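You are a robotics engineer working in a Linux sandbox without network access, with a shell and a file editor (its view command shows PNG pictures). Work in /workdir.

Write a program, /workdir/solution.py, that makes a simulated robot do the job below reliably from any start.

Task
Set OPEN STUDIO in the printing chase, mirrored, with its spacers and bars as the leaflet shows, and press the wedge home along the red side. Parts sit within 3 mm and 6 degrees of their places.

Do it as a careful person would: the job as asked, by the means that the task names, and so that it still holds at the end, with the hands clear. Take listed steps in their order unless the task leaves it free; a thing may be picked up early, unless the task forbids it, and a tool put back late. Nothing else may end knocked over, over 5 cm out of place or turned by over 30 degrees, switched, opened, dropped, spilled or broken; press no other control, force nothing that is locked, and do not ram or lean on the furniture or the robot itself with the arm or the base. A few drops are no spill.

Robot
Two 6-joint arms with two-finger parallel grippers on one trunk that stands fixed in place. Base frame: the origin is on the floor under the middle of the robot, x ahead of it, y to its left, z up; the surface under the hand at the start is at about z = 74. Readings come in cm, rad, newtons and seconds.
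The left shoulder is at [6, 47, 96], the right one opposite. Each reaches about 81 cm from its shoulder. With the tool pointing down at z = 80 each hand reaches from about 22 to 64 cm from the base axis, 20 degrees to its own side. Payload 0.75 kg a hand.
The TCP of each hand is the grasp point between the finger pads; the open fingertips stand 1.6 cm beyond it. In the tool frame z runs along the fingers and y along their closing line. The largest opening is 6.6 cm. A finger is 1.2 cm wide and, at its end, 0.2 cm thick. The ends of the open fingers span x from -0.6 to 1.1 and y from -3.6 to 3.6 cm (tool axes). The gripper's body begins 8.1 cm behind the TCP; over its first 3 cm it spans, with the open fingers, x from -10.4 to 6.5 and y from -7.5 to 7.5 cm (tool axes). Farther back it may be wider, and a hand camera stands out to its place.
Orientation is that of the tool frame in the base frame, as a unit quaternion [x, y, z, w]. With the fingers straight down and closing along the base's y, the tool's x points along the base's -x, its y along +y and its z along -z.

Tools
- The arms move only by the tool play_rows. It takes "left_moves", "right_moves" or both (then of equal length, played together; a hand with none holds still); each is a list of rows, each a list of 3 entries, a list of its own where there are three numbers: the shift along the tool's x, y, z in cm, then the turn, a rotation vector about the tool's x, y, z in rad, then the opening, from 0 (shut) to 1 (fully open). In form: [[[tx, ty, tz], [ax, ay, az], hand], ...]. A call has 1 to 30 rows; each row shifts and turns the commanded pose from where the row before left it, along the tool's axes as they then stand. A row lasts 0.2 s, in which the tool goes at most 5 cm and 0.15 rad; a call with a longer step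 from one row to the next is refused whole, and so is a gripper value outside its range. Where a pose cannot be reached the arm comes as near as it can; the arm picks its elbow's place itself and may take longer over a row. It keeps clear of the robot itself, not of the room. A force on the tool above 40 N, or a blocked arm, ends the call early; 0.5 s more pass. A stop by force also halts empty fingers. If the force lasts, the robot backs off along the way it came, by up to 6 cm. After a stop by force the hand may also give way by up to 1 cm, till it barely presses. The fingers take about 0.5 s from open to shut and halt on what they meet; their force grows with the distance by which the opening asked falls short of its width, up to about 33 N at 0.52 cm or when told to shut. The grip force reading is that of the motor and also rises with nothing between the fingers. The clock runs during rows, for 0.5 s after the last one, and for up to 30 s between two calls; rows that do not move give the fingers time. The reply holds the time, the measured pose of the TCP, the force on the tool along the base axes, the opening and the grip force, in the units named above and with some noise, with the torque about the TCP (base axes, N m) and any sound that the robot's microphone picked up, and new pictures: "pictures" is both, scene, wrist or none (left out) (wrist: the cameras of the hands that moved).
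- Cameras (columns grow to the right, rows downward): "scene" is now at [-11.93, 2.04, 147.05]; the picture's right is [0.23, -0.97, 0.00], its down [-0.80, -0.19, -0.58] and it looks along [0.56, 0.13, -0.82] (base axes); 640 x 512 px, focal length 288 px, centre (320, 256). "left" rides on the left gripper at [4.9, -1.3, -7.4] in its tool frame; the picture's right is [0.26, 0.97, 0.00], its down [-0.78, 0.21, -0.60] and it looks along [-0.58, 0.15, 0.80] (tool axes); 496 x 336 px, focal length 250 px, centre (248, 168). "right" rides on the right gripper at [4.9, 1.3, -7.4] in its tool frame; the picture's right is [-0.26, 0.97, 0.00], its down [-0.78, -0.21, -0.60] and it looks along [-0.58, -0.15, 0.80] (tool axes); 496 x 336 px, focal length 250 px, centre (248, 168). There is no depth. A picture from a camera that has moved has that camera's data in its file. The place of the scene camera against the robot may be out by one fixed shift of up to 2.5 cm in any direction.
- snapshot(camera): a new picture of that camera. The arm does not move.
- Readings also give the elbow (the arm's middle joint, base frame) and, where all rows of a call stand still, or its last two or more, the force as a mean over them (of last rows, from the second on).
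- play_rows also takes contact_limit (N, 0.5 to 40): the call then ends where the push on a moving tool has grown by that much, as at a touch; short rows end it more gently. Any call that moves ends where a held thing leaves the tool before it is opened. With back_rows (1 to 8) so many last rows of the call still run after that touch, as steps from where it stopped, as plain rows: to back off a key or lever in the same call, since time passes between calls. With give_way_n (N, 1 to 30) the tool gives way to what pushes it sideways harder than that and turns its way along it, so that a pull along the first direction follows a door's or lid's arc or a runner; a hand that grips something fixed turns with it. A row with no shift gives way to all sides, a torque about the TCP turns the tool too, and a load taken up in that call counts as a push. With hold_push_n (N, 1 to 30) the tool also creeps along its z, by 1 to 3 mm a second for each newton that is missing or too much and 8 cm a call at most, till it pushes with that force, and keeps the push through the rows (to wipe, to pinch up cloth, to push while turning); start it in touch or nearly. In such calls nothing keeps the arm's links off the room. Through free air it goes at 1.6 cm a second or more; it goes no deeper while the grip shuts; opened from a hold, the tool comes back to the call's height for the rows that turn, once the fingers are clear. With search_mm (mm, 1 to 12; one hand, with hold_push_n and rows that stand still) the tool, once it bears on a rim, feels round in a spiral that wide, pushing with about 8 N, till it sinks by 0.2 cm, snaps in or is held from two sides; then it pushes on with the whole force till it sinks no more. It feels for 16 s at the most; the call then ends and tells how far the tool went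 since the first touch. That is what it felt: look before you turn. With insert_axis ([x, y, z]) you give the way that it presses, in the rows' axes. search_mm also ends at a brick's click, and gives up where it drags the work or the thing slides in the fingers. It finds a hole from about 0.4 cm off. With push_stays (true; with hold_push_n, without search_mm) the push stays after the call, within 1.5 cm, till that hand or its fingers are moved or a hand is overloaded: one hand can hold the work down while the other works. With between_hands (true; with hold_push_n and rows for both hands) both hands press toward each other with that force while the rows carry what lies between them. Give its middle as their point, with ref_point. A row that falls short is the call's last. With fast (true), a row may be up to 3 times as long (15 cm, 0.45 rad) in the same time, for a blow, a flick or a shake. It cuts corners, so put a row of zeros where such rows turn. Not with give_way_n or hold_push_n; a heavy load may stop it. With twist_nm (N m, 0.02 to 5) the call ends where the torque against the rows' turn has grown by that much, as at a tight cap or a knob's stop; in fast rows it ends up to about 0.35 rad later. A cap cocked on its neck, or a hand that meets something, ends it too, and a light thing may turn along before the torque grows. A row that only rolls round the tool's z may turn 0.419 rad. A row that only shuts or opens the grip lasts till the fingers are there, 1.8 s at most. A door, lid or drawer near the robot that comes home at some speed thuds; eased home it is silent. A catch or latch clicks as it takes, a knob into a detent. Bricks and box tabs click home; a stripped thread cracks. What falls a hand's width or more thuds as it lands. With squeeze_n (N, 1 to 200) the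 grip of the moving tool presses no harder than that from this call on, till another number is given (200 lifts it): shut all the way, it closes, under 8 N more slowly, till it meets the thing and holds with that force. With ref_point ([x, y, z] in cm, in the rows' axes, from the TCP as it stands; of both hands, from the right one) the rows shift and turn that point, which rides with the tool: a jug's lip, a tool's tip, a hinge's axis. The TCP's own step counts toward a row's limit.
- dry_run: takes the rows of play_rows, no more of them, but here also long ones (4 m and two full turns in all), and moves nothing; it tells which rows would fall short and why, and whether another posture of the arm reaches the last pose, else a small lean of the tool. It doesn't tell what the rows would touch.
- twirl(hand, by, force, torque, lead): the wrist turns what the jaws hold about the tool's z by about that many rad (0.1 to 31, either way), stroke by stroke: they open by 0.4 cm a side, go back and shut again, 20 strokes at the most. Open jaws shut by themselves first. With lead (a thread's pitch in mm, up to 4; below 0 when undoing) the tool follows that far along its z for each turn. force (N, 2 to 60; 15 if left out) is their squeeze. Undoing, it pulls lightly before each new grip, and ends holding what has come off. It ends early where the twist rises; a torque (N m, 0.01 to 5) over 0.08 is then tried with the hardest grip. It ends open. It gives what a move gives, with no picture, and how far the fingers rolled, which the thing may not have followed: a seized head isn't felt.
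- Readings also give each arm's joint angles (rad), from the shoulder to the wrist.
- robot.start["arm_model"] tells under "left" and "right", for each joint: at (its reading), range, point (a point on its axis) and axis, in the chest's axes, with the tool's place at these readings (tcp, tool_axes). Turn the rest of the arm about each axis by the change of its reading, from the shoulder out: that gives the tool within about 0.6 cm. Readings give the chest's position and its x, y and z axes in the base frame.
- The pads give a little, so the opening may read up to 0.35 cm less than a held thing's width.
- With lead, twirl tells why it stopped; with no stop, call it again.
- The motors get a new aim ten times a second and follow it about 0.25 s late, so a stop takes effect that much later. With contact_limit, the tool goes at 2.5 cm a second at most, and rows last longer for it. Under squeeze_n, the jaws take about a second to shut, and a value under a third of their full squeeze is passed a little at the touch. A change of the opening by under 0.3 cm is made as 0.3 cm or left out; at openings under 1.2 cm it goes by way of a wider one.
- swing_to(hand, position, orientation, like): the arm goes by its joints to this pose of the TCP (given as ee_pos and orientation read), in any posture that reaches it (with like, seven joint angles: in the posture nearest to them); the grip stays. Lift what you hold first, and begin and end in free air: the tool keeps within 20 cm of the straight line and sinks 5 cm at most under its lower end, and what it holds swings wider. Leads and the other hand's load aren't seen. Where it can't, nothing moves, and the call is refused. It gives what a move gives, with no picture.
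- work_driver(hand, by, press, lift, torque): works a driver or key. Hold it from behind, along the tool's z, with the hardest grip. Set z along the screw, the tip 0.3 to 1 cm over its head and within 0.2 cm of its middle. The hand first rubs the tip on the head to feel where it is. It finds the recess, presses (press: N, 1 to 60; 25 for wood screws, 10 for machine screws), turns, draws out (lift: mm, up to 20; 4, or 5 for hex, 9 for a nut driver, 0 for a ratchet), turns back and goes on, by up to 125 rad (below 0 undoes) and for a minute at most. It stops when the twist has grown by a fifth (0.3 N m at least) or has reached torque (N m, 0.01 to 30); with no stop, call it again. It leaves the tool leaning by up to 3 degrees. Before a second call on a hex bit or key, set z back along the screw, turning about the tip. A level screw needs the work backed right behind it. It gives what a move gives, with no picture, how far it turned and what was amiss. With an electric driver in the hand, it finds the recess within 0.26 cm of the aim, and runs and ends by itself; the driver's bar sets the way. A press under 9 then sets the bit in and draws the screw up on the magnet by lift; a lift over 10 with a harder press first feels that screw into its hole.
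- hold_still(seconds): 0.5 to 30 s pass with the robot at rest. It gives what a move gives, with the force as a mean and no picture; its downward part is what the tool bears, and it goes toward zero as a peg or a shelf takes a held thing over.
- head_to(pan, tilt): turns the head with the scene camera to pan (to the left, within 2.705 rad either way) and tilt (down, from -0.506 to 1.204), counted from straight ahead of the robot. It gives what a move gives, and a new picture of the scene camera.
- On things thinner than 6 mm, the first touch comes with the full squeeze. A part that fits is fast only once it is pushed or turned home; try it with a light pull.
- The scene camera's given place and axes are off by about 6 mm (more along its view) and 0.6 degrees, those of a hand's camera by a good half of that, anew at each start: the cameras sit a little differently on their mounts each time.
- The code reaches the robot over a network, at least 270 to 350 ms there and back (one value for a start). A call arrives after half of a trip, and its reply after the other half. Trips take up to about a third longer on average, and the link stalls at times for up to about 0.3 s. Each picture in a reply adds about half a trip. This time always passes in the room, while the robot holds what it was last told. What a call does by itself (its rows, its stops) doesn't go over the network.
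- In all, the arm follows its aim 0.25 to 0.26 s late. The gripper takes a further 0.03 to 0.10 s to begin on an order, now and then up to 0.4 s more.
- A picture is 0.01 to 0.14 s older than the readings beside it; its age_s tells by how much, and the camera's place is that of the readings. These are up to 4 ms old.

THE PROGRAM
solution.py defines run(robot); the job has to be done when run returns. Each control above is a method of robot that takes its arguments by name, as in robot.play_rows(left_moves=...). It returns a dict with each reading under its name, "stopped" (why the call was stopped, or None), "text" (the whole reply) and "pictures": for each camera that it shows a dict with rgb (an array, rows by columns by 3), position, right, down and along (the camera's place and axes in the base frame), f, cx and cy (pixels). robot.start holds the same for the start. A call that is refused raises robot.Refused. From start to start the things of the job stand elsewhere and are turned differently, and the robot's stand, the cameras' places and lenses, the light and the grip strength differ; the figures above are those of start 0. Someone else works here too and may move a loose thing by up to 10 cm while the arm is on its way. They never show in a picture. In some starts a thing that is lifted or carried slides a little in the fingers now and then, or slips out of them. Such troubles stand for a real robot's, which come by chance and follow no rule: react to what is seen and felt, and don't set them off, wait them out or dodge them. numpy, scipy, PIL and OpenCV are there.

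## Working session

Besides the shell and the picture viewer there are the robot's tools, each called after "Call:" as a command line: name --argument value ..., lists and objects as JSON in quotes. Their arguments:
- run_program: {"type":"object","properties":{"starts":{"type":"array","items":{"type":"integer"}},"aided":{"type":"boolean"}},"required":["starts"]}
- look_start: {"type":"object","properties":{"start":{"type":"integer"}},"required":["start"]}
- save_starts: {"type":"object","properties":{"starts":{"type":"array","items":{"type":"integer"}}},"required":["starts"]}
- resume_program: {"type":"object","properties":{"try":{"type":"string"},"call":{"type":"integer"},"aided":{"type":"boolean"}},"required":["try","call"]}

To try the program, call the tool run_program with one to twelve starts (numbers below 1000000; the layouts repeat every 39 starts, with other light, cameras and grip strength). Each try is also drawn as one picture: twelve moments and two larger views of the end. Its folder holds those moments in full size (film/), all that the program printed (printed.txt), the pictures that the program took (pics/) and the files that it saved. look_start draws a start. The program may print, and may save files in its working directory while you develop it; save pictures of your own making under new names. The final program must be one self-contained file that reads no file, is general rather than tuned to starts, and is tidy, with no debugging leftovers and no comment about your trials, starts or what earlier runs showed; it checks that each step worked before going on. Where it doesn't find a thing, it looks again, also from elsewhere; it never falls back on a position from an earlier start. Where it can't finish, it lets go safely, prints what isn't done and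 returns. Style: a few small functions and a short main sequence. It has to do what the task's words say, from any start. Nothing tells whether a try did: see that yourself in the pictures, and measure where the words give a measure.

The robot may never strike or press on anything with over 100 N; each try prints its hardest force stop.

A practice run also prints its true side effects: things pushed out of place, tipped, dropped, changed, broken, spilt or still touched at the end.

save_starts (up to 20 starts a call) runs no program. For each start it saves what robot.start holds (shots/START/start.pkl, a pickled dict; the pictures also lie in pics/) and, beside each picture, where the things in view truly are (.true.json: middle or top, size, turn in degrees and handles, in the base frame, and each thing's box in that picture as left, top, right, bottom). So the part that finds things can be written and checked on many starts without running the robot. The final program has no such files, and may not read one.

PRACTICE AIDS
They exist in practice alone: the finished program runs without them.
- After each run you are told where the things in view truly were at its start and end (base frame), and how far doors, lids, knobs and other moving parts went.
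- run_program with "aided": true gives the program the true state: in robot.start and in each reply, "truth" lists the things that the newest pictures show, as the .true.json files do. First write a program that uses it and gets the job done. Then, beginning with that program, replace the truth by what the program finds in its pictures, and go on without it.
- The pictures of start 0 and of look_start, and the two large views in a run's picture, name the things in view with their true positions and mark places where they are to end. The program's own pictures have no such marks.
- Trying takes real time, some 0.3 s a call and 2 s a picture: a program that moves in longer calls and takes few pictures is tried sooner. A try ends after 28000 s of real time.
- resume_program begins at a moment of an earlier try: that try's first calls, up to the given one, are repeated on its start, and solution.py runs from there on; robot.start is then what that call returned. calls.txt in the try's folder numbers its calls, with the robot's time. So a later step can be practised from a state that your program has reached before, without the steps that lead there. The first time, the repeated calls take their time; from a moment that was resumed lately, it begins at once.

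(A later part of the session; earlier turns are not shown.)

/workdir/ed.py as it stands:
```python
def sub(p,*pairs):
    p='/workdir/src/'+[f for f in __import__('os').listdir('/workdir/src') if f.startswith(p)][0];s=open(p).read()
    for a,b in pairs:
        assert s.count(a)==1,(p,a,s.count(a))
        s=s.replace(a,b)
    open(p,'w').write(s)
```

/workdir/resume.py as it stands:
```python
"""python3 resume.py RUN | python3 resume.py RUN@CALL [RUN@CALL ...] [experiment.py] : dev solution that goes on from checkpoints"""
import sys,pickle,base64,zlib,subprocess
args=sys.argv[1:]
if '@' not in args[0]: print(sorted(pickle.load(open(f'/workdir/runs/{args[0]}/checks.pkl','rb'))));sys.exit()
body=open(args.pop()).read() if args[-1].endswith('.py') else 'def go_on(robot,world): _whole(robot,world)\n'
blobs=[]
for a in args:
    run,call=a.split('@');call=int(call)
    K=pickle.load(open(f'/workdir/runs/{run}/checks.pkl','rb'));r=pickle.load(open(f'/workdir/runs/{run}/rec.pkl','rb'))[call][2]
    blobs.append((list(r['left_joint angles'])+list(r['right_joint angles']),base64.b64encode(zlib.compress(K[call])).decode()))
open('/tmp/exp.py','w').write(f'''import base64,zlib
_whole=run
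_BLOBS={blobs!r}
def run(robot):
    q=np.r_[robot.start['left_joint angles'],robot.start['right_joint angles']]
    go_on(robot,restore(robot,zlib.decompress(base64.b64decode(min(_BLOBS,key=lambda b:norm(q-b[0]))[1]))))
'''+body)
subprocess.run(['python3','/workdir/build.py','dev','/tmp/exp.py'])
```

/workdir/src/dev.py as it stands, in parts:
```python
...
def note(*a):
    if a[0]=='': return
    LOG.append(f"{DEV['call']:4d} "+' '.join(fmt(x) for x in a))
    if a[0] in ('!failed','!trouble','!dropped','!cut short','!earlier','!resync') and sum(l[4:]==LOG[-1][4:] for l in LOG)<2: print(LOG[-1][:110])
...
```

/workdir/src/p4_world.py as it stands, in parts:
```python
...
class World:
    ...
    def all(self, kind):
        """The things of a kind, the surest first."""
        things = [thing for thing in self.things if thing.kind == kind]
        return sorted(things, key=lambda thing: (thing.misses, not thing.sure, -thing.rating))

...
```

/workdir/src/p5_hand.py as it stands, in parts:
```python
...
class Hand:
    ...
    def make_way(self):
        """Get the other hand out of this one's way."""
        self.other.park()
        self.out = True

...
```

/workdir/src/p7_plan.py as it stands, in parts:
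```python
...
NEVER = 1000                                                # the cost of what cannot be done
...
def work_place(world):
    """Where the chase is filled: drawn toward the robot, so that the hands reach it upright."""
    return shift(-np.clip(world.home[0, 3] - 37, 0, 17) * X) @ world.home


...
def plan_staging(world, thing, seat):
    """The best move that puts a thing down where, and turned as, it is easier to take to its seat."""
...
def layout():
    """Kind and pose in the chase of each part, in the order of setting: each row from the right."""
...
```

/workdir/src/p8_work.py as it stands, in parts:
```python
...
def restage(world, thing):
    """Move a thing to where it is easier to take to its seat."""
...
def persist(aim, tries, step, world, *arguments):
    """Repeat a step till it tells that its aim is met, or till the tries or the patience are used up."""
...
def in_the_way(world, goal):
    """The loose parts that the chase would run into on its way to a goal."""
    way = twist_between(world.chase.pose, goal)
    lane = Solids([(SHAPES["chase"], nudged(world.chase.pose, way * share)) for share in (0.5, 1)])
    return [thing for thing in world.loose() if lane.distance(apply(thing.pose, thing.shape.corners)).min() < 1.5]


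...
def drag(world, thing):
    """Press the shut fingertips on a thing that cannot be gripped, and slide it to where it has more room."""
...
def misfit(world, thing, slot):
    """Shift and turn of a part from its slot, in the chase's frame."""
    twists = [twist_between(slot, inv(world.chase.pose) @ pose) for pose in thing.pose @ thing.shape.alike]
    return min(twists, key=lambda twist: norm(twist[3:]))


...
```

Call:
run_program --starts '[195,196,197,198,201,203,205,206,207,208,209,210]' --aided true

```text
start 195: the program ran to its end; ended at 1657 s after 732 calls; force stops 0; side effects: none; picture: runs/050_start195/film.png
truly, at the start (base frame, cm): printing chase middle [52.2, 4.0, 74.8], turned -90.0 degrees; metal spacer middle [46.2, -11.7, 75.6], turned 0.0 degrees; letter o block middle [55.9, 27.0, 76.0], turned -90.0 degrees; letter p block middle [39.8, 17.9, 75.2], turned 123.0 degrees; letter e block middle [55.9, 20.5, 76.0], turned -90.0 degrees; letter n block middle [43.5, 36.7, 75.6], turned 96.0 degrees; metal spacer middle [42.8, -19.7, 74.9], turned 58.0 degrees; spacing bar middle [58.4, -15.7, 75.6], turned -90.0 degrees; letter s block middle [36.4, 30.4, 75.2], turned -32.0 degrees; letter t block middle [66.3, 28.6, 75.2], turned 96.0 degrees; letter u block middle [48.5, 24.2, 76.0], turned -90.0 degrees; letter d block middle [53.8, 43.2, 75.2], turned 140.0 degrees; letter i block middle [55.9, 23.6, 76.0], turned -90.0 degrees; letter o block middle [48.5, 20.5, 76.0], turned -90.0 degrees; spacing bar middle [54.3, -15.7, 75.6], turned -90.0 degrees; locking wedge middle [50.3, -15.7, 76.1], turned -90.0 degrees
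truly, at the end (base frame, cm): printing chase middle [51.7, 4.2, 74.8], turned -91.0 degrees; metal spacer middle [55.7, -1.8, 75.2], turned 90.0 degrees; letter o block middle [55.8, 0.5, 75.6], turned -90.0 degrees; letter p block middle [55.8, 3.0, 75.6], turned -90.0 degrees; letter e block middle [55.8, 5.3, 75.6], turned -90.0 degrees; letter n block middle [55.8, 7.7, 75.6], turned -90.0 degrees; metal spacer middle [55.8, 10.1, 75.2], turned 90.0 degrees; spacing bar middle [48.1, 4.3, 75.2], turned -90.0 degrees; letter s block middle [50.6, -1.6, 75.6], turned 89.0 degrees; letter t block middle [50.7, 0.7, 75.6], turned -90.0 degrees; letter u block middle [50.7, 3.1, 75.6], turned -90.0 degrees; letter d block middle [50.7, 5.6, 75.6], turned -90.0 degrees; letter i block middle [50.7, 7.6, 75.6], turned -90.0 degrees; letter o block middle [50.7, 9.6, 75.6], turned 90.0 degrees; spacing bar middle [53.2, 4.1, 75.2], turned -90.0 degrees; locking wedge middle [46.6, 4.3, 75.8], turned -90.0 degrees
 121 !trouble the O is not where it was 
 562 !earlier bar#19 0 [ 0.56 -1.36  0.6  -0.04 -0.09 -0.  ]
calls 733 pics 115 real 1991s cpu 139s clock 1657

start 196: the program ran to its end; ended at 1579 s after 674 calls; force stops 0; side effects: none; picture: runs/050_start196/film.png
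truly, at the start (base frame, cm): printing chase middle [52.2, 14.0, 74.8], turned -90.0 degrees; metal spacer middle [46.2, -1.7, 75.6], turned 0.0 degrees; letter o block middle [55.9, 37.0, 76.0], turned -90.0 degrees; letter p block middle [50.6, 25.5, 76.0], turned 92.0 degrees; letter e block middle [66.7, 41.9, 75.2], turned 27.0 degrees; letter n block middle [43.7, 51.7, 75.2], turned -68.0 degrees; metal spacer middle [41.0, -13.1, 74.8], turned -35.0 degrees; spacing bar middle [58.4, -5.7, 75.6], turned -90.0 degrees; letter s block middle [33.1, 30.4, 75.2], turned -123.0 degrees; letter t block middle [55.9, 26.8, 76.0], turned -90.0 degrees; letter u block middle [42.7, 29.6, 75.2], turned -23.0 degrees; letter d block middle [55.9, 45.4, 76.0], turned -90.0 degrees; letter i block middle [55.9, 33.6, 76.0], turned -90.0 degrees; letter o block middle [48.5, 30.5, 76.0], turned -90.0 degrees; spacing bar middle [54.3, -5.7, 75.6], turned -90.0 degrees; locking wedge middle [45.0, -7.3, 75.5], turned -179.0 degrees
truly, at the end (base frame, cm): printing chase middle [51.8, 14.2, 74.8], turned -90.0 degrees; metal spacer middle [55.9, 8.3, 75.2], turned -90.0 degrees; letter o block middle [50.7, 19.6, 75.6], turned 90.0 degrees; letter p block middle [55.8, 13.1, 75.6], turned -90.0 degrees; letter e block middle [55.8, 15.4, 75.6], turned -90.0 degrees; letter n block middle [55.8, 17.8, 75.6], turned 90.0 degrees; metal spacer middle [55.8, 20.2, 75.2], turned 90.0 degrees; spacing bar middle [48.2, 14.2, 75.2], turned 90.0 degrees; letter s block middle [50.8, 8.5, 75.6], turned 90.0 degrees; letter t block middle [50.8, 10.7, 75.6], turned -90.0 degrees; letter u block middle [50.7, 13.1, 75.6], turned -90.0 degrees; letter d block middle [50.7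, 15.7, 75.6], turned -90.0 degrees; letter i block middle [50.7, 17.6, 75.6], turned 90.0 degrees; letter o block middle [55.9, 10.6, 75.6], turned 90.0 degrees; spacing bar middle [53.3, 14.2, 75.2], turned -90.0 degrees; locking wedge middle [46.6, 14.2, 75.8], turned -90.0 degrees
calls 675 pics 114 real 1980s cpu 131s clock 1579

start 197: the program ran to its end; ended at 1643 s after 701 calls; force stops 0; side effects: none; picture: runs/050_start197/film.png
truly, at the start (base frame, cm): printing chase middle [52.2, 4.0, 74.8], turned -90.0 degrees; metal spacer middle [46.2, -11.7, 75.6], turned 0.0 degrees; letter o block middle [55.9, 27.0, 76.0], turned -90.0 degrees; letter p block middle [37.0, 15.8, 75.2], turned 28.0 degrees; letter e block middle [66.2, 31.1, 75.2], turned 36.0 degrees; letter n block middle [35.1, 39.7, 75.2], turned -86.0 degrees; metal spacer middle [40.3, -22.6, 74.8], turned 0.0 degrees; spacing bar middle [58.4, -15.7, 75.6], turned -90.0 degrees; letter s block middle [32.9, 23.1, 75.2], turned -141.0 degrees; letter t block middle [55.9, 16.8, 76.0], turned -90.0 degrees; letter u block middle [48.5, 24.2, 76.0], turned -90.0 degrees; letter d block middle [54.9, 41.7, 75.2], turned 147.0 degrees; letter i block middle [61.3, 31.2, 75.6], turned -102.0 degrees; letter o block middle [50.5, 19.7, 76.0], turned 171.0 degrees; spacing bar middle [54.1, -25.5, 75.5], turned 89.0 degrees; locking wedge middle [50.3, -15.7, 76.1], turned -90.0 degrees
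truly, at the end (base frame, cm): printing chase middle [51.5, 3.8, 74.8], turned -90.0 degrees; metal spacer middle [55.6, -2.2, 75.2], turned 90.0 degrees; letter o block middle [55.6, 0.1, 75.6], turned -90.0 degrees; letter p block middle [55.6, 2.6, 75.6], turned -90.0 degrees; letter e block middle [55.6, 4.9, 75.6], turned -90.0 degrees; letter n block middle [55.6, 7.3, 75.6], turned 90.0 degrees; metal spacer middle [55.6, 9.7, 75.2], turned -90.0 degrees; spacing bar middle [47.9, 3.8, 75.2], turned -90.0 degrees; letter s block middle [50.5, -2.0, 75.6], turned 90.0 degrees; letter t block middle [50.5, 0.3, 75.6], turned -90.0 degrees; letter u block middle [50.5, 2.7, 75.6], turned -90.0 degrees; letter d block middle [50.5, 5.2, 75.6], turned -90.0 degrees; letter i block middle [50.5, 7.2, 75.6], turned 90.0 degrees; letter o block middle [50.5, 9.2, 75.6], turned -90.0 degrees; spacing bar middle [53.0, 3.8, 75.2], turned 90.0 degrees; locking wedge middle [46.4, 3.8, 75.8], turned -90.0 degrees
calls 702 pics 126 real 1975s cpu 150s clock 1643

start 198: the program ran to its end; ended at 1646 s after 715 calls; force stops 0; side effects: none; picture: runs/050_start198/film.png
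truly, at the start (base frame, cm): printing chase middle [52.2, -6.0, 74.8], turned -90.0 degrees; metal spacer middle [42.2, -22.9, 74.9], turned -157.0 degrees; letter o block middle [67.0, 21.1, 75.2], turned -150.0 degrees; letter p block middle [48.5, 6.9, 76.0], turned -90.0 degrees; letter e block middle [55.9, 16.3, 76.0], turned 57.0 degrees; letter n block middle [35.1, 22.7, 75.2], turned -59.0 degrees; metal spacer middle [45.7, -26.9, 75.6], turned -98.0 degrees; spacing bar middle [58.4, -25.7, 75.6], turned -90.0 degrees; letter s block middle [33.8, 13.2, 75.2], turned 13.0 degrees; letter t block middle [55.9, 6.8, 76.0], turned -90.0 degrees; letter u block middle [48.5, 14.2, 76.0], turned -90.0 degrees; letter d block middle [38.6, 31.7, 75.2], turned -148.0 degrees; letter i block middle [61.5, 22.5, 75.2], turned 45.0 degrees; letter o block middle [48.5, 10.5, 76.0], turned -90.0 degrees; spacing bar middle [54.3, -25.7, 75.6], turned -90.0 degrees; locking wedge middle [50.3, -25.7, 76.1], turned -90.0 degrees
truly, at the end (base frame, cm): 
calls 716 pics 122 real 1956s cpu 127s clock 1646

start 201: the program ran to its end; ended at 1563 s after 721 calls; force stops 0; side effects: none; picture: runs/050_start201/film.png
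truly, at the start (base frame, cm): printing chase middle [52.3, -1.0, 74.8], turned -88.0 degrees; metal spacer middle [46.2, -16.7, 75.6], turned 0.0 degrees; letter o block middle [66.9, 26.1, 75.2], turned 10.0 degrees; letter p block middle [38.7, -0.2, 75.2], turned 128.0 degrees; letter e block middle [58.4, 16.2, 76.0], turned 17.0 degrees; letter n block middle [45.7, 38.8, 75.2], turned -55.0 degrees; metal spacer middle [42.9, -28.7, 75.2], turned 82.0 degrees; spacing bar middle [58.4, -20.7, 75.6], turned -90.0 degrees; letter s block middle [38.9, 15.1, 75.2], turned -29.0 degrees; letter t block middle [55.9, 11.8, 76.0], turned -90.0 degrees; letter u block middle [48.5, 19.2, 76.0], turned -90.0 degrees; letter d block middle [52.2, 35.8, 75.2], turned -23.0 degrees; letter i block middle [61.6, 23.4, 75.2], turned 35.0 degrees; letter o block middle [48.5, 15.5, 76.0], turned -90.0 degrees; spacing bar middle [54.3, -20.7, 75.6], turned -90.0 degrees; locking wedge middle [50.3, -20.7, 76.1], turned -90.0 degrees
truly, at the end (base frame, cm): printing chase middle [51.7, -0.8, 74.8], turned -88.0 degrees; metal spacer middle [56.0, -6.6, 75.2], turned 92.0 degrees; letter o block middle [50.5, 4.6, 75.6], turned -88.0 degrees; letter p block middle [55.8, -1.8, 75.6], turned -88.0 degrees; letter e block middle [55.7, 0.5, 75.6], turned -88.0 degrees; letter n block middle [55.7, 2.9, 75.6], turned 92.0 degrees; metal spacer middle [55.6, 5.3, 75.2], turned 92.0 degrees; spacing bar middle [48.1, -0.9, 75.2], turned -88.0 degrees; letter s block middle [50.9, -6.6, 75.6], turned 92.0 degrees; letter t block middle [50.8, -4.3, 75.6], turned -88.0 degrees; letter u block middle [50.7, -1.9, 75.6], turned -88.0 degrees; letter d block middle [50.6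, 0.6, 75.6], turned -88.0 degrees; letter i block middle [50.6, 2.6, 75.6], turned 92.0 degrees; letter o block middle [55.9, -4.3, 75.6], turned -88.0 degrees; spacing bar middle [53.2, -0.8, 75.2], turned -88.0 degrees; locking wedge middle [46.6, -1.0, 75.8], turned 92.0 degrees
 369 !trouble the S is not where it was 
calls 722 pics 113 real 1850s cpu 118s clock 1563

start 203: the program ran to its end; ended at 1903 s after 693 calls; force stops 0; side effects: none; picture: runs/050_start203/film.png
truly, at the start (base frame, cm): printing chase middle [42.1, -6.0, 74.8], turned -93.0 degrees; metal spacer middle [35.4, -19.3, 75.6], turned 74.0 degrees; letter o block middle [45.9, 17.0, 76.0], turned -90.0 degrees; letter p block middle [31.4, 6.6, 75.2], turned 149.0 degrees; letter e block middle [45.5, 9.1, 76.0], turned 163.0 degrees; letter n block middle [33.6, 27.7, 75.6], turned -128.0 degrees; metal spacer middle [29.7, -22.8, 74.8], turned -135.0 degrees; spacing bar middle [48.4, -25.7, 75.6], turned -90.0 degrees; letter s block middle [38.5, 21.7, 76.0], turned -90.0 degrees; letter t block middle [56.6, 20.1, 75.2], turned 117.0 degrees; letter u block middle [38.5, 10.9, 76.0], turned -63.0 degrees; letter d block middle [41.5, 33.9, 75.2], turned 104.0 degrees; letter i block middle [45.9, 13.6, 76.0], turned -90.0 degrees; letter o block middle [22.0, 14.2, 75.2], turned 160.0 degrees; spacing bar middle [44.3, -25.7, 75.6], turned -90.0 degrees; locking wedge middle [40.3, -25.7, 76.1], turned -90.0 degrees
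truly, at the end (base frame, cm): printing chase middle [43.0, -6.2, 74.8], turned -95.0 degrees; metal spacer middle [25.0, -2.5, 74.8], turned -7.0 degrees; letter o block middle [46.0, -10.2, 75.6], turned 86.0 degrees; letter p block middle [46.1, -7.6, 75.6], turned -94.0 degrees; letter e block middle [46.1, -5.4, 75.6], turned -94.0 degrees; letter n block middle [46.3, -2.9, 75.6], turned -93.0 degrees; metal spacer middle [45.9, -12.4, 75.2], turned 85.0 degrees; spacing bar middle [48.4, -25.7, 75.6], turned -90.0 degrees; letter s block middle [38.5, 21.7, 76.0], turned -90.0 degrees; letter t block middle [60.6, 23.3, 75.2], turned 117.0 degrees; letter u block middle [38.5, 10.9, 76.0], turned -63.0 degrees; letter d block middle [41.5, 33.9, 75.2], turned 104.0 degrees; letter i block middle [45.9, 13.6, 76.0], turned -90.0 degrees; letter o block middle [22.0, 14.2, 75.2], turned 160.0 degrees; spacing bar middle [28.5, -23.4, 74.8], turned -95.0 degrees; locking wedge middle [40.3, -25.7, 76.1], turned -90.0 degrees
 334 !earlier spacer#20 0 [-0.15 -0.84  0.01  0.   -0.   -0.  ]
 464 !trouble no room for the fingers beside the spacer 
 667 !failed Traceback (most recent call last):
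  File "solution.py", line 2326, in run
    work(world)
    ~~
Not done: could not set the bar, part 7 of 15 (no room for the fingers beside the spacer).
calls 694 pics 121 real 2388s cpu 453s clock 1903

start 205: the program ran to its end; ended at 1591 s after 699 calls; force stops 0; side effects: none; picture: runs/050_start205/film.png
truly, at the start (base frame, cm): printing chase middle [52.2, 13.8, 74.8], turned -89.0 degrees; metal spacer middle [45.9, 1.4, 75.6], turned -19.0 degrees; letter o block middle [65.5, 38.6, 75.2], turned -111.0 degrees; letter p block middle [38.4, 23.5, 75.2], turned -75.0 degrees; letter e block middle [55.9, 30.5, 76.0], turned -90.0 degrees; letter n block middle [39.9, 54.5, 75.2], turned 52.0 degrees; metal spacer middle [45.0, -13.3, 75.6], turned -56.0 degrees; spacing bar middle [58.4, -5.7, 75.6], turned -90.0 degrees; letter s block middle [34.8, 33.9, 75.2], turned 174.0 degrees; letter t block middle [55.9, 26.8, 76.0], turned -90.0 degrees; letter u block middle [48.5, 34.2, 76.0], turned -90.0 degrees; letter d block middle [33.5, 45.2, 75.2], turned -14.0 degrees; letter i block middle [57.8, 35.9, 76.0], turned 80.0 degrees; letter o block middle [48.5, 30.5, 76.0], turned -90.0 degrees; spacing bar middle [54.3, -5.7, 75.6], turned -90.0 degrees; locking wedge middle [50.3, -5.7, 76.1], turned -90.0 degrees
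truly, at the end (base frame, cm): printing chase middle [51.7, 14.5, 74.8], turned -89.0 degrees; metal spacer middle [56.0, 8.7, 75.2], turned -88.0 degrees; letter o block middle [50.6, 19.9, 75.6], turned 92.0 degrees; letter p block middle [55.8, 13.5, 75.6], turned -88.0 degrees; letter e block middle [55.8, 15.7, 75.6], turned -88.0 degrees; letter n block middle [55.7, 18.2, 75.6], turned -88.0 degrees; metal spacer middle [55.6, 20.5, 75.2], turned 92.0 degrees; spacing bar middle [48.2, 14.4, 75.2], turned 92.0 degrees; letter s block middle [50.9, 8.7, 75.6], turned -88.0 degrees; letter t block middle [50.8, 11.0, 75.6], turned -88.0 degrees; letter u block middle [50.7, 13.4, 75.6], turned -88.0 degrees; letter d block middle [50.7, 15.9, 75.6], turned -88.0 degrees; letter i block middle [50.6, 17.9, 75.6], turned -88.0 degrees; letter o block middle [55.9, 10.9, 75.6], turned 92.0 degrees; spacing bar middle [53.3, 14.5, 75.2], turned -88.0 degrees; locking wedge middle [46.6, 14.4, 75.8], turned -88.0 degrees
calls 700 pics 114 real 1927s cpu 124s clock 1591

start 206: the program ran to its end; ended at 1636 s after 716 calls; force stops 0; side effects: none; picture: runs/050_start206/film.png
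truly, at the start (base frame, cm): printing chase middle [57.2, 4.0, 74.8], turned -90.0 degrees; metal spacer middle [50.1, -7.5, 75.6], turned -83.0 degrees; letter o block middle [60.9, 27.0, 76.0], turned -90.0 degrees; letter p block middle [42.7, 17.0, 75.2], turned 11.0 degrees; letter e block middle [60.9, 20.5, 76.0], turned -90.0 degrees; letter n block middle [63.5, 44.4, 75.2], turned -44.0 degrees; metal spacer middle [48.1, -15.0, 75.3], turned 46.0 degrees; spacing bar middle [63.4, -15.7, 75.6], turned -90.0 degrees; letter s block middle [44.5, 26.2, 75.2], turned -105.0 degrees; letter t block middle [71.1, 30.9, 75.2], turned -51.0 degrees; letter u block middle [47.8, 20.0, 75.5], turned -74.0 degrees; letter d block middle [45.2, 41.4, 75.2], turned -93.0 degrees; letter i block middle [60.9, 23.6, 76.0], turned -90.0 degrees; letter o block middle [53.5, 20.5, 76.0], turned -90.0 degrees; spacing bar middle [59.3, -15.7, 75.6], turned -90.0 degrees; locking wedge middle [55.3, -15.7, 76.1], turned -90.0 degrees
truly, at the end (base frame, cm): printing chase middle [56.6, 4.3, 74.8], turned -90.0 degrees; metal spacer middle [60.7, -1.7, 75.2], turned -89.0 degrees; letter o block middle [55.5, 9.7, 75.6], turned 91.0 degrees; letter p block middle [60.7, 3.2, 75.6], turned -89.0 degrees; letter e block middle [60.6, 5.4, 75.6], turned -89.0 degrees; letter n block middle [60.6, 7.9, 75.6], turned -90.0 degrees; metal spacer middle [60.6, 10.3, 75.2], turned -89.0 degrees; spacing bar middle [53.0, 4.2, 75.2], turned -89.0 degrees; letter s block middle [55.6, -1.5, 75.6], turned 91.0 degrees; letter t block middle [55.6, 0.8, 75.6], turned -89.0 degrees; letter u block middle [55.6, 3.2, 75.6], turned -89.0 degrees; letter d block middle [55.5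, 5.7, 75.6], turned -89.0 degrees; letter i block middle [55.5, 7.7, 75.6], turned -89.0 degrees; letter o block middle [60.7, 0.6, 75.6], turned -89.0 degrees; spacing bar middle [58.1, 4.2, 75.2], turned -89.0 degrees; locking wedge middle [51.5, 4.2, 75.8], turned -89.0 degrees
 186 !trouble the fingers missed the E 
 351 !trouble the left hand has met something 
calls 717 pics 121 real 1988s cpu 132s clock 1636

start 207: the program ran to its end; ended at 1560 s after 691 calls; force stops 0; side effects: none; picture: runs/050_start207/film.png
truly, at the start (base frame, cm): printing chase middle [52.0, 3.4, 74.8], turned -89.0 degrees; metal spacer middle [45.2, -9.3, 75.6], turned -107.0 degrees; letter o block middle [64.9, 28.7, 75.2], turned 123.0 degrees; letter p block middle [38.3, 18.3, 75.2], turned -88.0 degrees; letter e block middle [55.9, 20.5, 76.0], turned -90.0 degrees; letter n block middle [36.7, 39.7, 75.2], turned 112.0 degrees; metal spacer middle [49.4, -26.4, 74.9], turned 98.0 degrees; spacing bar middle [58.4, -15.7, 75.6], turned -90.0 degrees; letter s block middle [38.4, 32.2, 75.2], turned -112.0 degrees; letter t block middle [55.9, 16.8, 76.0], turned -90.0 degrees; letter u block middle [50.9, 19.7, 76.0], turned 166.0 degrees; letter d block middle [55.5, 42.6, 75.2], turned 124.0 degrees; letter i block middle [66.7, 33.1, 75.2], turned -84.0 degrees; letter o block middle [42.4, 24.8, 75.2], turned -177.0 degrees; spacing bar middle [54.3, -15.7, 75.6], turned -90.0 degrees; locking wedge middle [50.3, -15.7, 76.1], turned -90.0 degrees
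truly, at the end (base frame, cm): printing chase middle [51.6, 3.6, 74.8], turned -89.0 degrees; metal spacer middle [55.8, -2.3, 75.2], turned -89.0 degrees; letter o block middle [50.5, 9.0, 75.6], turned 91.0 degrees; letter p block middle [55.7, 2.5, 75.6], turned -89.0 degrees; letter e block middle [55.7, 4.8, 75.6], turned -89.0 degrees; letter n block middle [55.6, 7.2, 75.6], turned -89.0 degrees; metal spacer middle [55.6, 9.6, 75.2], turned 91.0 degrees; spacing bar middle [48.0, 3.6, 75.2], turned -89.0 degrees; letter s block middle [50.7, -2.2, 75.6], turned 91.0 degrees; letter t block middle [50.6, 0.1, 75.6], turned -89.0 degrees; letter u block middle [50.6, 2.5, 75.6], turned -89.0 degrees; letter d block middle [50.6, 5.0, 75.6], turned -89.0 degrees; letter i block middle [50.5, 7.0, 75.6], turned 91.0 degrees; letter o block middle [55.7, 0.0, 75.6], turned -89.0 degrees; spacing bar middle [53.1, 3.7, 75.2], turned -89.0 degrees; locking wedge middle [46.5, 3.5, 75.8], turned -89.0 degrees
 418 !trouble the D is not where it was 
calls 692 pics 112 real 1903s cpu 123s clock 1560

start 208: the program ran to its end; ended at 1598 s after 650 calls; force stops 0; side effects: none; picture: runs/050_start208/film.png
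truly, at the start (base frame, cm): printing chase middle [52.2, 4.0, 74.8], turned -90.0 degrees; metal spacer middle [46.2, -11.7, 75.6], turned 0.0 degrees; letter o block middle [55.9, 27.0, 76.0], turned -90.0 degrees; letter p block middle [50.8, 15.4, 76.0], turned 77.0 degrees; letter e block middle [55.8, 21.7, 76.0], turned 127.0 degrees; letter n block middle [55.6, 43.1, 75.2], turned -122.0 degrees; metal spacer middle [46.2, -19.7, 75.6], turned 0.0 degrees; spacing bar middle [58.4, -15.7, 75.6], turned -90.0 degrees; letter s block middle [33.7, 27.9, 75.2], turned -31.0 degrees; letter t block middle [55.9, 16.8, 76.0], turned -90.0 degrees; letter u block middle [42.8, 23.2, 75.5], turned -99.0 degrees; letter d block middle [49.3, 43.0, 75.2], turned 88.0 degrees; letter i block middle [64.4, 30.2, 75.2], turned 138.0 degrees; letter o block middle [48.5, 20.5, 76.0], turned -90.0 degrees; spacing bar middle [54.3, -15.7, 75.6], turned -90.0 degrees; locking wedge middle [50.3, -15.7, 76.1], turned -90.0 degrees
truly, at the end (base frame, cm): printing chase middle [51.5, 4.4, 74.8], turned -90.0 degrees; metal spacer middle [55.6, 10.4, 75.2], turned 90.0 degrees; letter o block middle [50.5, 9.8, 75.6], turned 90.0 degrees; letter p block middle [55.6, 3.3, 75.6], turned -90.0 degrees; letter e block middle [55.6, 5.5, 75.6], turned -90.0 degrees; letter n block middle [55.6, 8.0, 75.6], turned 90.0 degrees; metal spacer middle [55.6, -1.6, 75.2], turned 90.0 degrees; spacing bar middle [48.0, 4.5, 75.2], turned -90.0 degrees; letter s block middle [50.5, -1.3, 75.6], turned 90.0 degrees; letter t block middle [50.5, 0.9, 75.6], turned -90.0 degrees; letter u block middle [50.5, 3.3, 75.6], turned -90.0 degrees; letter d block middle [50.5, 5.9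, 75.6], turned -90.0 degrees; letter i block middle [50.5, 7.8, 75.6], turned 90.0 degrees; letter o block middle [55.6, 0.7, 75.6], turned 90.0 degrees; spacing bar middle [53.1, 4.4, 75.2], turned -90.0 degrees; locking wedge middle [46.4, 4.4, 75.8], turned -90.0 degrees
 431 !trouble the I is not where it was 
calls 651 pics 127 real 1936s cpu 183s clock 1598

start 209: the program ran to its end; ended at 1564 s after 695 calls; force stops 0; side effects: none; picture: runs/050_start209/film.png
truly, at the start (base frame, cm): printing chase middle [52.2, -6.0, 74.8], turned -90.0 degrees; metal spacer middle [46.2, -17.3, 75.6], turned -112.0 degrees; letter o block middle [55.9, 17.0, 76.0], turned -90.0 degrees; letter p block middle [40.3, 7.5, 75.2], turned 82.0 degrees; letter e block middle [65.5, 20.5, 75.2], turned -94.0 degrees; letter n block middle [39.2, 29.0, 75.2], turned 56.0 degrees; metal spacer middle [43.1, -26.8, 75.3], turned 38.0 degrees; spacing bar middle [58.4, -25.7, 75.6], turned -90.0 degrees; letter s block middle [48.5, 21.7, 76.0], turned -90.0 degrees; letter t block middle [55.9, 6.9, 76.0], turned -90.0 degrees; letter u block middle [43.0, 13.5, 75.6], turned -123.0 degrees; letter d block middle [56.4, 33.8, 75.2], turned 16.0 degrees; letter i block middle [60.6, 21.0, 75.2], turned -173.0 degrees; letter o block middle [50.7, 11.6, 76.0], turned -2.0 degrees; spacing bar middle [54.3, -25.7, 75.6], turned -90.0 degrees; locking wedge middle [50.3, -25.7, 76.1], turned -90.0 degrees
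truly, at the end (base frame, cm): printing chase middle [51.6, -6.7, 74.8], turned -90.0 degrees; metal spacer middle [55.7, -12.6, 75.2], turned 90.0 degrees; letter o block middle [50.6, -1.3, 75.6], turned -90.0 degrees; letter p block middle [55.7, -7.8, 75.6], turned -90.0 degrees; letter e block middle [55.7, -5.6, 75.6], turned -90.0 degrees; letter n block middle [55.7, -3.1, 75.6], turned -90.0 degrees; metal spacer middle [55.7, -0.7, 75.2], turned -90.0 degrees; spacing bar middle [48.0, -6.6, 75.2], turned -90.0 degrees; letter s block middle [50.6, -12.4, 75.6], turned -90.0 degrees; letter t block middle [50.6, -10.2, 75.6], turned -90.0 degrees; letter u block middle [50.6, -7.8, 75.6], turned -90.0 degrees; letter d block middle [50.6, -5.2, 75.6], turned -90.0 degrees; letter i block middle [50.6, -3.3, 75.6], turned 90.0 degrees; letter o block middle [55.7, -10.4, 75.6], turned -90.0 degrees; spacing bar middle [53.1, -6.6, 75.2], turned -90.0 degrees; locking wedge middle [46.5, -6.7, 75.8], turned 90.0 degrees
 300 !trouble the right arm finds no clear way 
calls 696 pics 111 real 1862s cpu 118s clock 1564

start 210: the program ran to its end; ended at 1451 s after 629 calls; force stops 0; side effects: none; picture: runs/050_start210/film.png
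truly, at the start (base frame, cm): printing chase middle [52.2, -1.0, 74.8], turned -90.0 degrees; metal spacer middle [46.2, -16.7, 75.6], turned 0.0 degrees; letter o block middle [55.9, 22.0, 76.0], turned -90.0 degrees; letter p block middle [36.1, 3.7, 75.2], turned -87.0 degrees; letter e block middle [64.7, 26.6, 75.2], turned -54.0 degrees; letter n block middle [46.2, 34.3, 75.5], turned 61.0 degrees; metal spacer middle [41.2, -29.7, 74.8], turned 107.0 degrees; spacing bar middle [58.4, -20.7, 75.6], turned -90.0 degrees; letter s block middle [36.9, 18.7, 75.2], turned 4.0 degrees; letter t block middle [51.9, 11.9, 76.0], turned -107.0 degrees; letter u block middle [42.1, 23.6, 75.2], turned -172.0 degrees; letter d block middle [58.6, 31.3, 76.0], turned 48.0 degrees; letter i block middle [55.7, 17.1, 76.0], turned 26.0 degrees; letter o block middle [42.3, 17.0, 75.2], turned -115.0 degrees; spacing bar middle [54.3, -20.7, 75.6], turned -90.0 degrees; locking wedge middle [50.3, -20.7, 76.1], turned -90.0 degrees
truly, at the end (base frame, cm): printing chase middle [51.3, -1.8, 74.8], turned -90.0 degrees; metal spacer middle [55.4, 4.1, 75.2], turned 90.0 degrees; letter o block middle [55.4, -5.5, 75.6], turned -90.0 degrees; letter p block middle [55.4, -2.9, 75.6], turned -90.0 degrees; letter e block middle [55.4, -0.7, 75.6], turned -90.0 degrees; letter n block middle [55.4, 1.8, 75.6], turned -90.0 degrees; metal spacer middle [55.4, -7.7, 75.2], turned -90.0 degrees; spacing bar middle [47.7, -1.7, 75.2], turned -90.0 degrees; letter s block middle [50.3, -7.5, 75.6], turned 90.0 degrees; letter t block middle [50.3, -5.3, 75.6], turned -90.0 degrees; letter u block middle [50.3, -2.9, 75.6], turned -90.0 degrees; letter d block middle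 [50.3, -0.3, 75.6], turned -90.0 degrees; letter i block middle [50.3, 1.6, 75.6], turned -90.0 degrees; letter o block middle [50.3, 3.6, 75.6], turned 90.0 degrees; spacing bar middle [52.8, -1.8, 75.2], turned -90.0 degrees; locking wedge middle [46.2, -1.7, 75.8], turned 90.0 degrees
calls 630 pics 109 real 1784s cpu 127s clock 1451
```

```bash
cd /workdir; grep '!' runs/050_start203/log.txt | cut -c1-200 | sed -n 1,90p; echo; grep '!' runs/050_start198/log.txt | tail -8 | cut -c1-200
```

```text
  69 !chase (42.46,-5.93,74.78 y-93.2 t0.3) (37.00,-5.92,74.77 y-93.3 t0.2)
  86 !chase (37.15,-5.97,74.76 y-93.6 t0.2) (37.00,-5.92,74.77 y-93.3 t0.2)
  93 !gauge spacer#19 1.73 1.80
 117 !examine spacer#19 0.96 0.95 [-0.01  0.    0.07 -0.01  0.02 -0.  ]
 117 !set spacer#19 right 1.05 [-0.68 -0.19  0.06 -0.    0.    0.01] True true(-0.7,-0.2,0.0 y0 t0) ch[36.8, -6.0]-93
 117 !stage O#8 (46.21,16.98,75.97 y89.8 t0.0) left 0.65 (28.50,18.58,75.25 y-90.2 t0.0)
 164 !examine O#8 0.80 0.84 [ 0.01 -0.06  0.23 -0.08 -0.01 -0.01]
 164 !set O#8 right 4.95 [-0.23 -0.24  0.08  0.    0.    0.01] True true(-0.1,-0.2,0.1 y0 t0) ch[36.8, -6.0]-93
 193 !examine P#11 0.85 0.88 [-0.02  0.03  0.15 -0.02  0.02 -0.01]
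 193 !set P#11 left 4.76 [-0.14 -0.1   0.09  0.   -0.    0.  ] True true(-0.1,-0.1,0.1 y0 t0) ch[36.8, -6.0]-93
 193 !stage E#3 (45.76,9.05,75.96 y163.1 t0.0) left 0.89 (28.50,8.08,75.25 y-106.9 t0.0)
 239 !examine E#3 0.86 0.87 [ 0.01  0.    0.1   0.01 -0.01 -0.  ]
 239 !set E#3 right 0.64 [-0.24 -0.22  0.08 -0.    0.    0.  ] True true(-0.1,-0.2,0.1 y0 t0) ch[36.8, -6.0]-93
 270 !examine N#13 0.76 0.76 [-0.02  0.02  0.12  0.01  0.01  0.  ]
 270 !set N#13 left 1.74 [-0.22 -0.19  0.07 -0.    0.   -0.03] True true(-0.2,-0.1,0.1 y-2 t0) ch[36.8, -6.1]-93
 277 !gauge spacer#20 1.73 1.80
 309 !examine spacer#20 0.85 0.86 [-0.03  0.03 -0.01  0.03  0.02  0.01]
 309 !set spacer#20 right 3.05 [-0.17 -0.74  0.02  0.   -0.   -0.  ] True true(-0.1,-0.8,0.0 y-1 t0) ch[36.8, -6.1]-93
 334 !examine bar#17 0.92 0.93 [ 0.01 -0.03  0.06  0.   -0.01 -0.  ]
 334 !set bar#17 right 0.60 [ 0.09 -1.27  0.05  0.    0.   -0.02] True true(-0.0,-1.2,0.0 y-2 t0) ch[36.8, -6.1]-93
 334 !earlier spacer#20 0 [-0.15 -0.84  0.01  0.   -0.   -0.  ]
 334 !stage spacer#20 (40.88,-0.46,75.18 y86.1 t0.2) None 1000 None
 334 !drag spacer#20 (40.88,-0.46,75.18 y86.1 t0.2) [ 1.   -0.07  0.  ]
 349 !stage spacer#20 (41.06,-0.43,75.14 y86.5 t2.2) None 1000 None
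 349 !drag spacer#20 (41.06,-0.43,75.14 y86.5 t2.2) [ 1.   -0.07  0.  ]
 364 !stage spacer#20 (41.37,-0.55,75.39 y86.4 t10.6) None 1000 None
 364 !drag spacer#20 (41.37,-0.55,75.39 y86.4 t10.6) [-1.    0.06  0.  ]
 379 !stage spacer#20 (41.16,-0.55,75.34 y85.8 t15.2) None 1000 None
 379 !drag spacer#20 (41.16,-0.55,75.34 y85.8 t15.2) [-0.9   0.44  0.  ]
 391 !stage spacer#20 (40.90,-0.52,75.21 y86.1 t12.2) None 1000 None
 391 !drag spacer#20 (40.90,-0.52,75.21 y86.1 t12.2) [ 1.   -0.06  0.  ]
 404 !stage spacer#20 (41.03,-0.56,75.12 y88.3 t6.5) None 1000 None
 404 !drag spacer#20 (41.03,-0.56,75.12 y88.3 t6.5) [0.95 0.32 0.  ]
 421 !stage spacer#20 (41.28,-0.38,75.24 y83.9 t6.8) None 1000 None
 421 !drag spacer#20 (41.28,-0.38,75.24 y83.9 t6.8) [-1.    0.06  0.  ]
 434 !stage spacer#20 (41.04,-0.43,75.17 y86.6 t11.7) None 1000 None
 434 !drag spacer#20 (41.04,-0.43,75.17 y86.6 t11.7) [ 1.   -0.06  0.  ]
 447 !stage spacer#20 (41.02,-0.37,75.30 y87.0 t1.9) None 1000 None
 447 !drag spacer#20 (41.02,-0.37,75.30 y87.0 t1.9) [ 1.   -0.06  0.  ]
 462 !stage spacer#20 (41.38,-0.44,75.25 y86.3 t2.8) right 11.74 (25.00,-2.42,74.95 y176.4 t0.0)
 464 !trouble no room for the fingers beside the spacer 
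 464 !stage spacer#20 (41.34,-0.42,75.25 y86.0 t2.8) None 1000 None
 464 !drag spacer#20 (41.34,-0.42,75.25 y86.0 t2.8) [-0.9   0.44  0.  ]
 483 !stage spacer#20 (41.05,-0.36,75.22 y85.5 t5.0) None 1000 None
 483 !drag spacer#20 (41.05,-0.36,75.22 y85.5 t5.0) [ 1.   -0.06  0.  ]
 498 !stage spacer#20 (41.37,-0.51,75.25 y86.2 t1.6) right 7.05 (25.00,1.08,74.95 y-48.8 t0.0)
 500 !trouble no room for the fingers beside the spacer 
 500 !stage spacer#20 (41.41,-0.47,75.18 y86.2 t1.2) None 1000 None
 500 !drag spacer#20 (41.41,-0.47,75.18 y86.2 t1.2) [-0.9   0.44  0.  ]
 514 !stage spacer#20 (41.08,-0.22,75.11 y85.4 t2.9) None 1000 None
 514 !drag spacer#20 (41.08,-0.22,75.11 y85.4 t2.9) [ 1.   -0.06  0.  ]
 530 !stage spacer#20 (41.40,-0.45,75.20 y85.8 t0.9) None 1000 None
 530 !drag spacer#20 (41.40,-0.45,75.20 y85.8 t0.9) [-0.9   0.44  0.  ]
 548 !stage spacer#20 (41.07,-0.30,75.20 y86.5 t3.5) None 1000 None
 548 !drag spacer#20 (41.07,-0.30,75.20 y86.5 t3.5) [ 1.   -0.06  0.  ]
 565 !stage spacer#20 (41.12,-0.36,75.30 y86.4 t3.8) None 1000 None
 565 !drag spacer#20 (41.12,-0.36,75.30 y86.4 t3.8) [0.95 0.33 0.  ]
 580 !stage spacer#20 (41.31,-0.27,75.15 y86.7 t2.4) None 1000 None
 580 !drag spacer#20 (41.31,-0.27,75.15 y86.7 t2.4) [-1.    0.06  0.  ]
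 595 !stage spacer#20 (41.06,-0.39,75.11 y87.0 t6.9) None 1000 None
 595 !drag spacer#20 (41.06,-0.39,75.11 y87.0 t6.9) [ 1.   -0.06  0.  ]
 610 !stage spacer#20 (41.22,-0.33,75.18 y86.0 t1.2) None 1000 None
 610 !drag spacer#20 (41.22,-0.33,75.18 y86.0 t1.2) [ 1.   -0.06  0.  ]
 629 !stage spacer#20 (41.70,-0.43,75.11 y85.8 t1.3) left 8.55 (25.00,-2.42,74.95 y-4.2 t0.0)
 646 !stage bar#17 (37.57,-6.12,75.22 y-94.9 t0.8) right 5.41 (28.50,-23.42,74.95 y85.1 t0.0)
 667 !failed Traceback (most recent call last):
 669 !chase (37.16,-6.02,74.80 y-93.6 t0.3) (41.95,-5.92,74.77 y-93.3 t0.2)
 691 !chase (43.21,-6.19,74.77 y-94.5 t0.2) (41.95,-5.92,74.77 y-93.3 t0.2)

 671 !set wedge#19 right 0.30 [ 0.05 -0.3   0.09 -0.   -0.   -0.  ] True true(0.1,-0.2,0.2 y0 t0) ch[36.5, -6.3]-91
 677 !press 6 (-0.14,-5.23,2.41 y-179.8 t179.9) [-1.8, -3.1, 9.3]
 678 !heard snap
 678 !press 10 (-0.10,-5.12,2.36 y-179.9 t179.8) [1.5, 0.5, 19.4]
 684 !examine wedge#19 0.93 0.95 [ 0.1   0.06  0.06 -0.01 -0.04  0.  ]
 684 !pressed [ 0.01 -0.32  0.04 -0.    0.    0.  ] True true(0.1,-0.2,0.1 y0 t0) ch[36.5, -6.3]-91
 686 !chase (37.36,-6.90,74.79 y-91.0 t0.3) (52.55,-6.64,74.78 y-90.5 t0.3)
 713 !chase (52.45,-7.03,74.78 y-90.2 t0.3) (52.55,-6.64,74.78 y-90.5 t0.3)
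```

View /workdir/runs/050_start198/film.png

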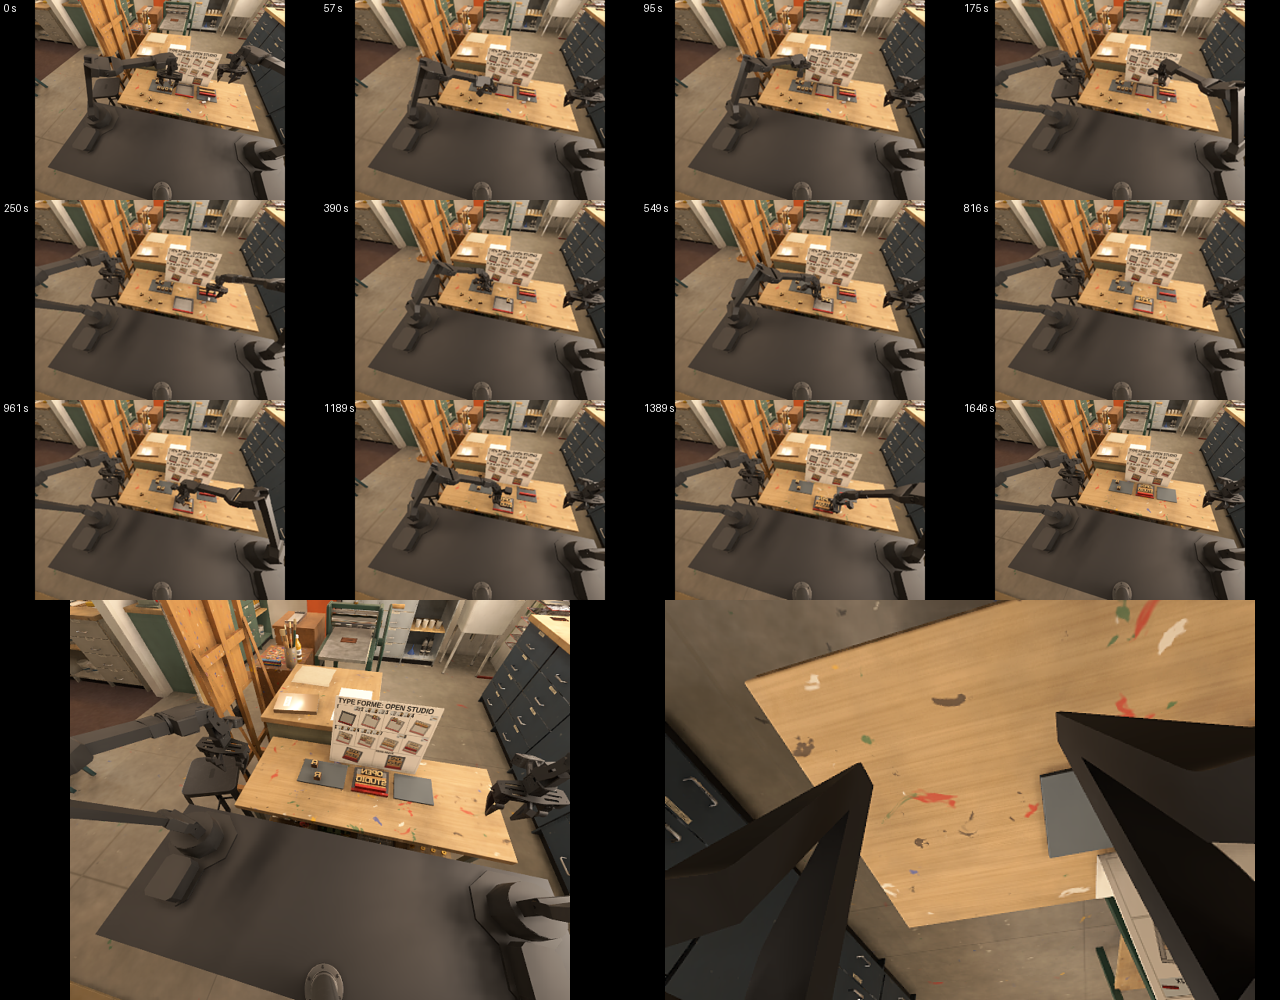

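```bash
cd /workdir && cat > e.py <<'E'
from ed import sub
sub('p8',('''def restage(world, thing):
    """Move a thing to where it is easier to take to its seat."""
    world.focus = thing
    move = plan_staging(world, thing, work_place(world) @ dict(layout())[thing.kind])
    note("!stage", thing, thing.pose, move.hand, move.cost, move.target)
    if move.cost >= NEVER or thing.cramped:
        return drag(world, thing)
    move.hand.make_way()
''','''def restage(world, *things):
    """Move the first of the things that can be gripped to where it is easier to take to its seat."""
    for thing in things:
        world.focus = thing
        move = plan_staging(world, thing, work_place(world) @ dict(layout())[thing.kind])
        note("!stage", thing, thing.pose, move.hand, move.cost, move.target)
        if move.cost < NEVER and not thing.cramped:
            break
    else:
        return drag(world, thing)
    move.hand.make_way()
'''),
('''        return restage(world, max(strays, key=lambda thing: thing.position @ (0, 1, 9)))
''','''        return restage(world, *sorted(strays, key=lambda thing: thing.position @ (4, -1, -9)))    # last in, first out
'''),
('''    near = np.abs(misfit(world, thing, slot)) < limits.get(thing.kind, (1.2, 0.8, 0.35, 0.2, 0.25, 0.3))
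    return near.all() and thing.misses < 2
''','''    off = np.abs(misfit(world, thing, slot)) / limits.get(thing.kind, (1.2, 0.8, 0.35, 0.2, 0.25, 0.3))
    return off.max() < (1 if thing is world.forme[-1] else 1.5) and thing.misses < 2
'''),
('''    if obstacles := in_the_way(world, goal):
        return restage(world, obstacles[0])
    path''','''    if obstacles := in_the_way(world, goal):
        return restage(world, *obstacles)
    path'''),
('''    if obstacles := in_the_way(world, goal):
        return restage(world, obstacles[0])
    before''','''    if obstacles := in_the_way(world, goal):
        return restage(world, *obstacles)
    before'''))
E
PYTHONPATH=. python3 e.py && python3 lint.py; cat > e15.py <<'E'
def go_on(robot,world):
    for t in world.forme[5:]: t.placed=t.gauged=False
    del world.forme[5:]
    persist("x",12,set_part,world,6)
E
python3 resume.py 050_start203@334 e15.py
```

```text
unused def run
no doc: ['run', '__init__', '__init__', '__init__', '__init__', 'add', '__init__', 'read']
2300 lines 204 functions
2436 lines
```

Call:
resume_program --try "050_start203" --call 334 --aided true

```text
start 203: the program ran to its end; ended at 1141 s after 117 calls; force stops 0; side effects: none; picture: runs/051_start203/film.png
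truly, at the start (base frame, cm): printing chase middle [42.1, -6.0, 74.8], turned -93.0 degrees; metal spacer middle [35.4, -19.3, 75.6], turned 74.0 degrees; letter o block middle [45.9, 17.0, 76.0], turned -90.0 degrees; letter p block middle [31.4, 6.6, 75.2], turned 149.0 degrees; letter e block middle [45.5, 9.1, 76.0], turned 163.0 degrees; letter n block middle [33.6, 27.7, 75.6], turned -128.0 degrees; metal spacer middle [29.7, -22.8, 74.8], turned -135.0 degrees; spacing bar middle [48.4, -25.7, 75.6], turned -90.0 degrees; letter s block middle [38.5, 21.7, 76.0], turned -90.0 degrees; letter t block middle [56.6, 20.1, 75.2], turned 117.0 degrees; letter u block middle [38.5, 10.9, 76.0], turned -63.0 degrees; letter d block middle [41.5, 33.9, 75.2], turned 104.0 degrees; letter i block middle [45.9, 13.6, 76.0], turned -90.0 degrees; letter o block middle [22.0, 14.2, 75.2], turned 160.0 degrees; spacing bar middle [44.3, -25.7, 75.6], turned -90.0 degrees; locking wedge middle [40.3, -25.7, 76.1], turned -90.0 degrees
truly, at the end (base frame, cm): printing chase middle [36.9, -6.1, 74.8], turned -94.0 degrees; metal spacer middle [41.3, -0.4, 75.2], turned 87.0 degrees; letter o block middle [40.7, -10.0, 75.6], turned 87.0 degrees; letter p block middle [40.9, -7.5, 75.6], turned -93.0 degrees; letter e block middle [41.0, -5.2, 75.6], turned -93.0 degrees; letter n block middle [41.1, -2.8, 75.6], turned -93.0 degrees; metal spacer middle [40.6, -12.3, 75.2], turned 87.0 degrees; spacing bar middle [48.4, -25.7, 75.6], turned -90.0 degrees; letter s block middle [38.5, 21.7, 76.0], turned -90.0 degrees; letter t block middle [60.6, 23.3, 75.2], turned 117.0 degrees; letter u block middle [38.5, 10.9, 76.0], turned -63.0 degrees; letter d block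 middle [41.5, 33.9, 75.2], turned 104.0 degrees; letter i block middle [45.9, 13.6, 76.0], turned -90.0 degrees; letter o block middle [22.0, 14.2, 75.2], turned 160.0 degrees; spacing bar middle [38.4, -6.1, 75.2], turned 87.0 degrees; locking wedge middle [40.3, -25.7, 76.1], turned -90.0 degrees
calls 118 pics 18 real 308s cpu 46s clock 1141
```

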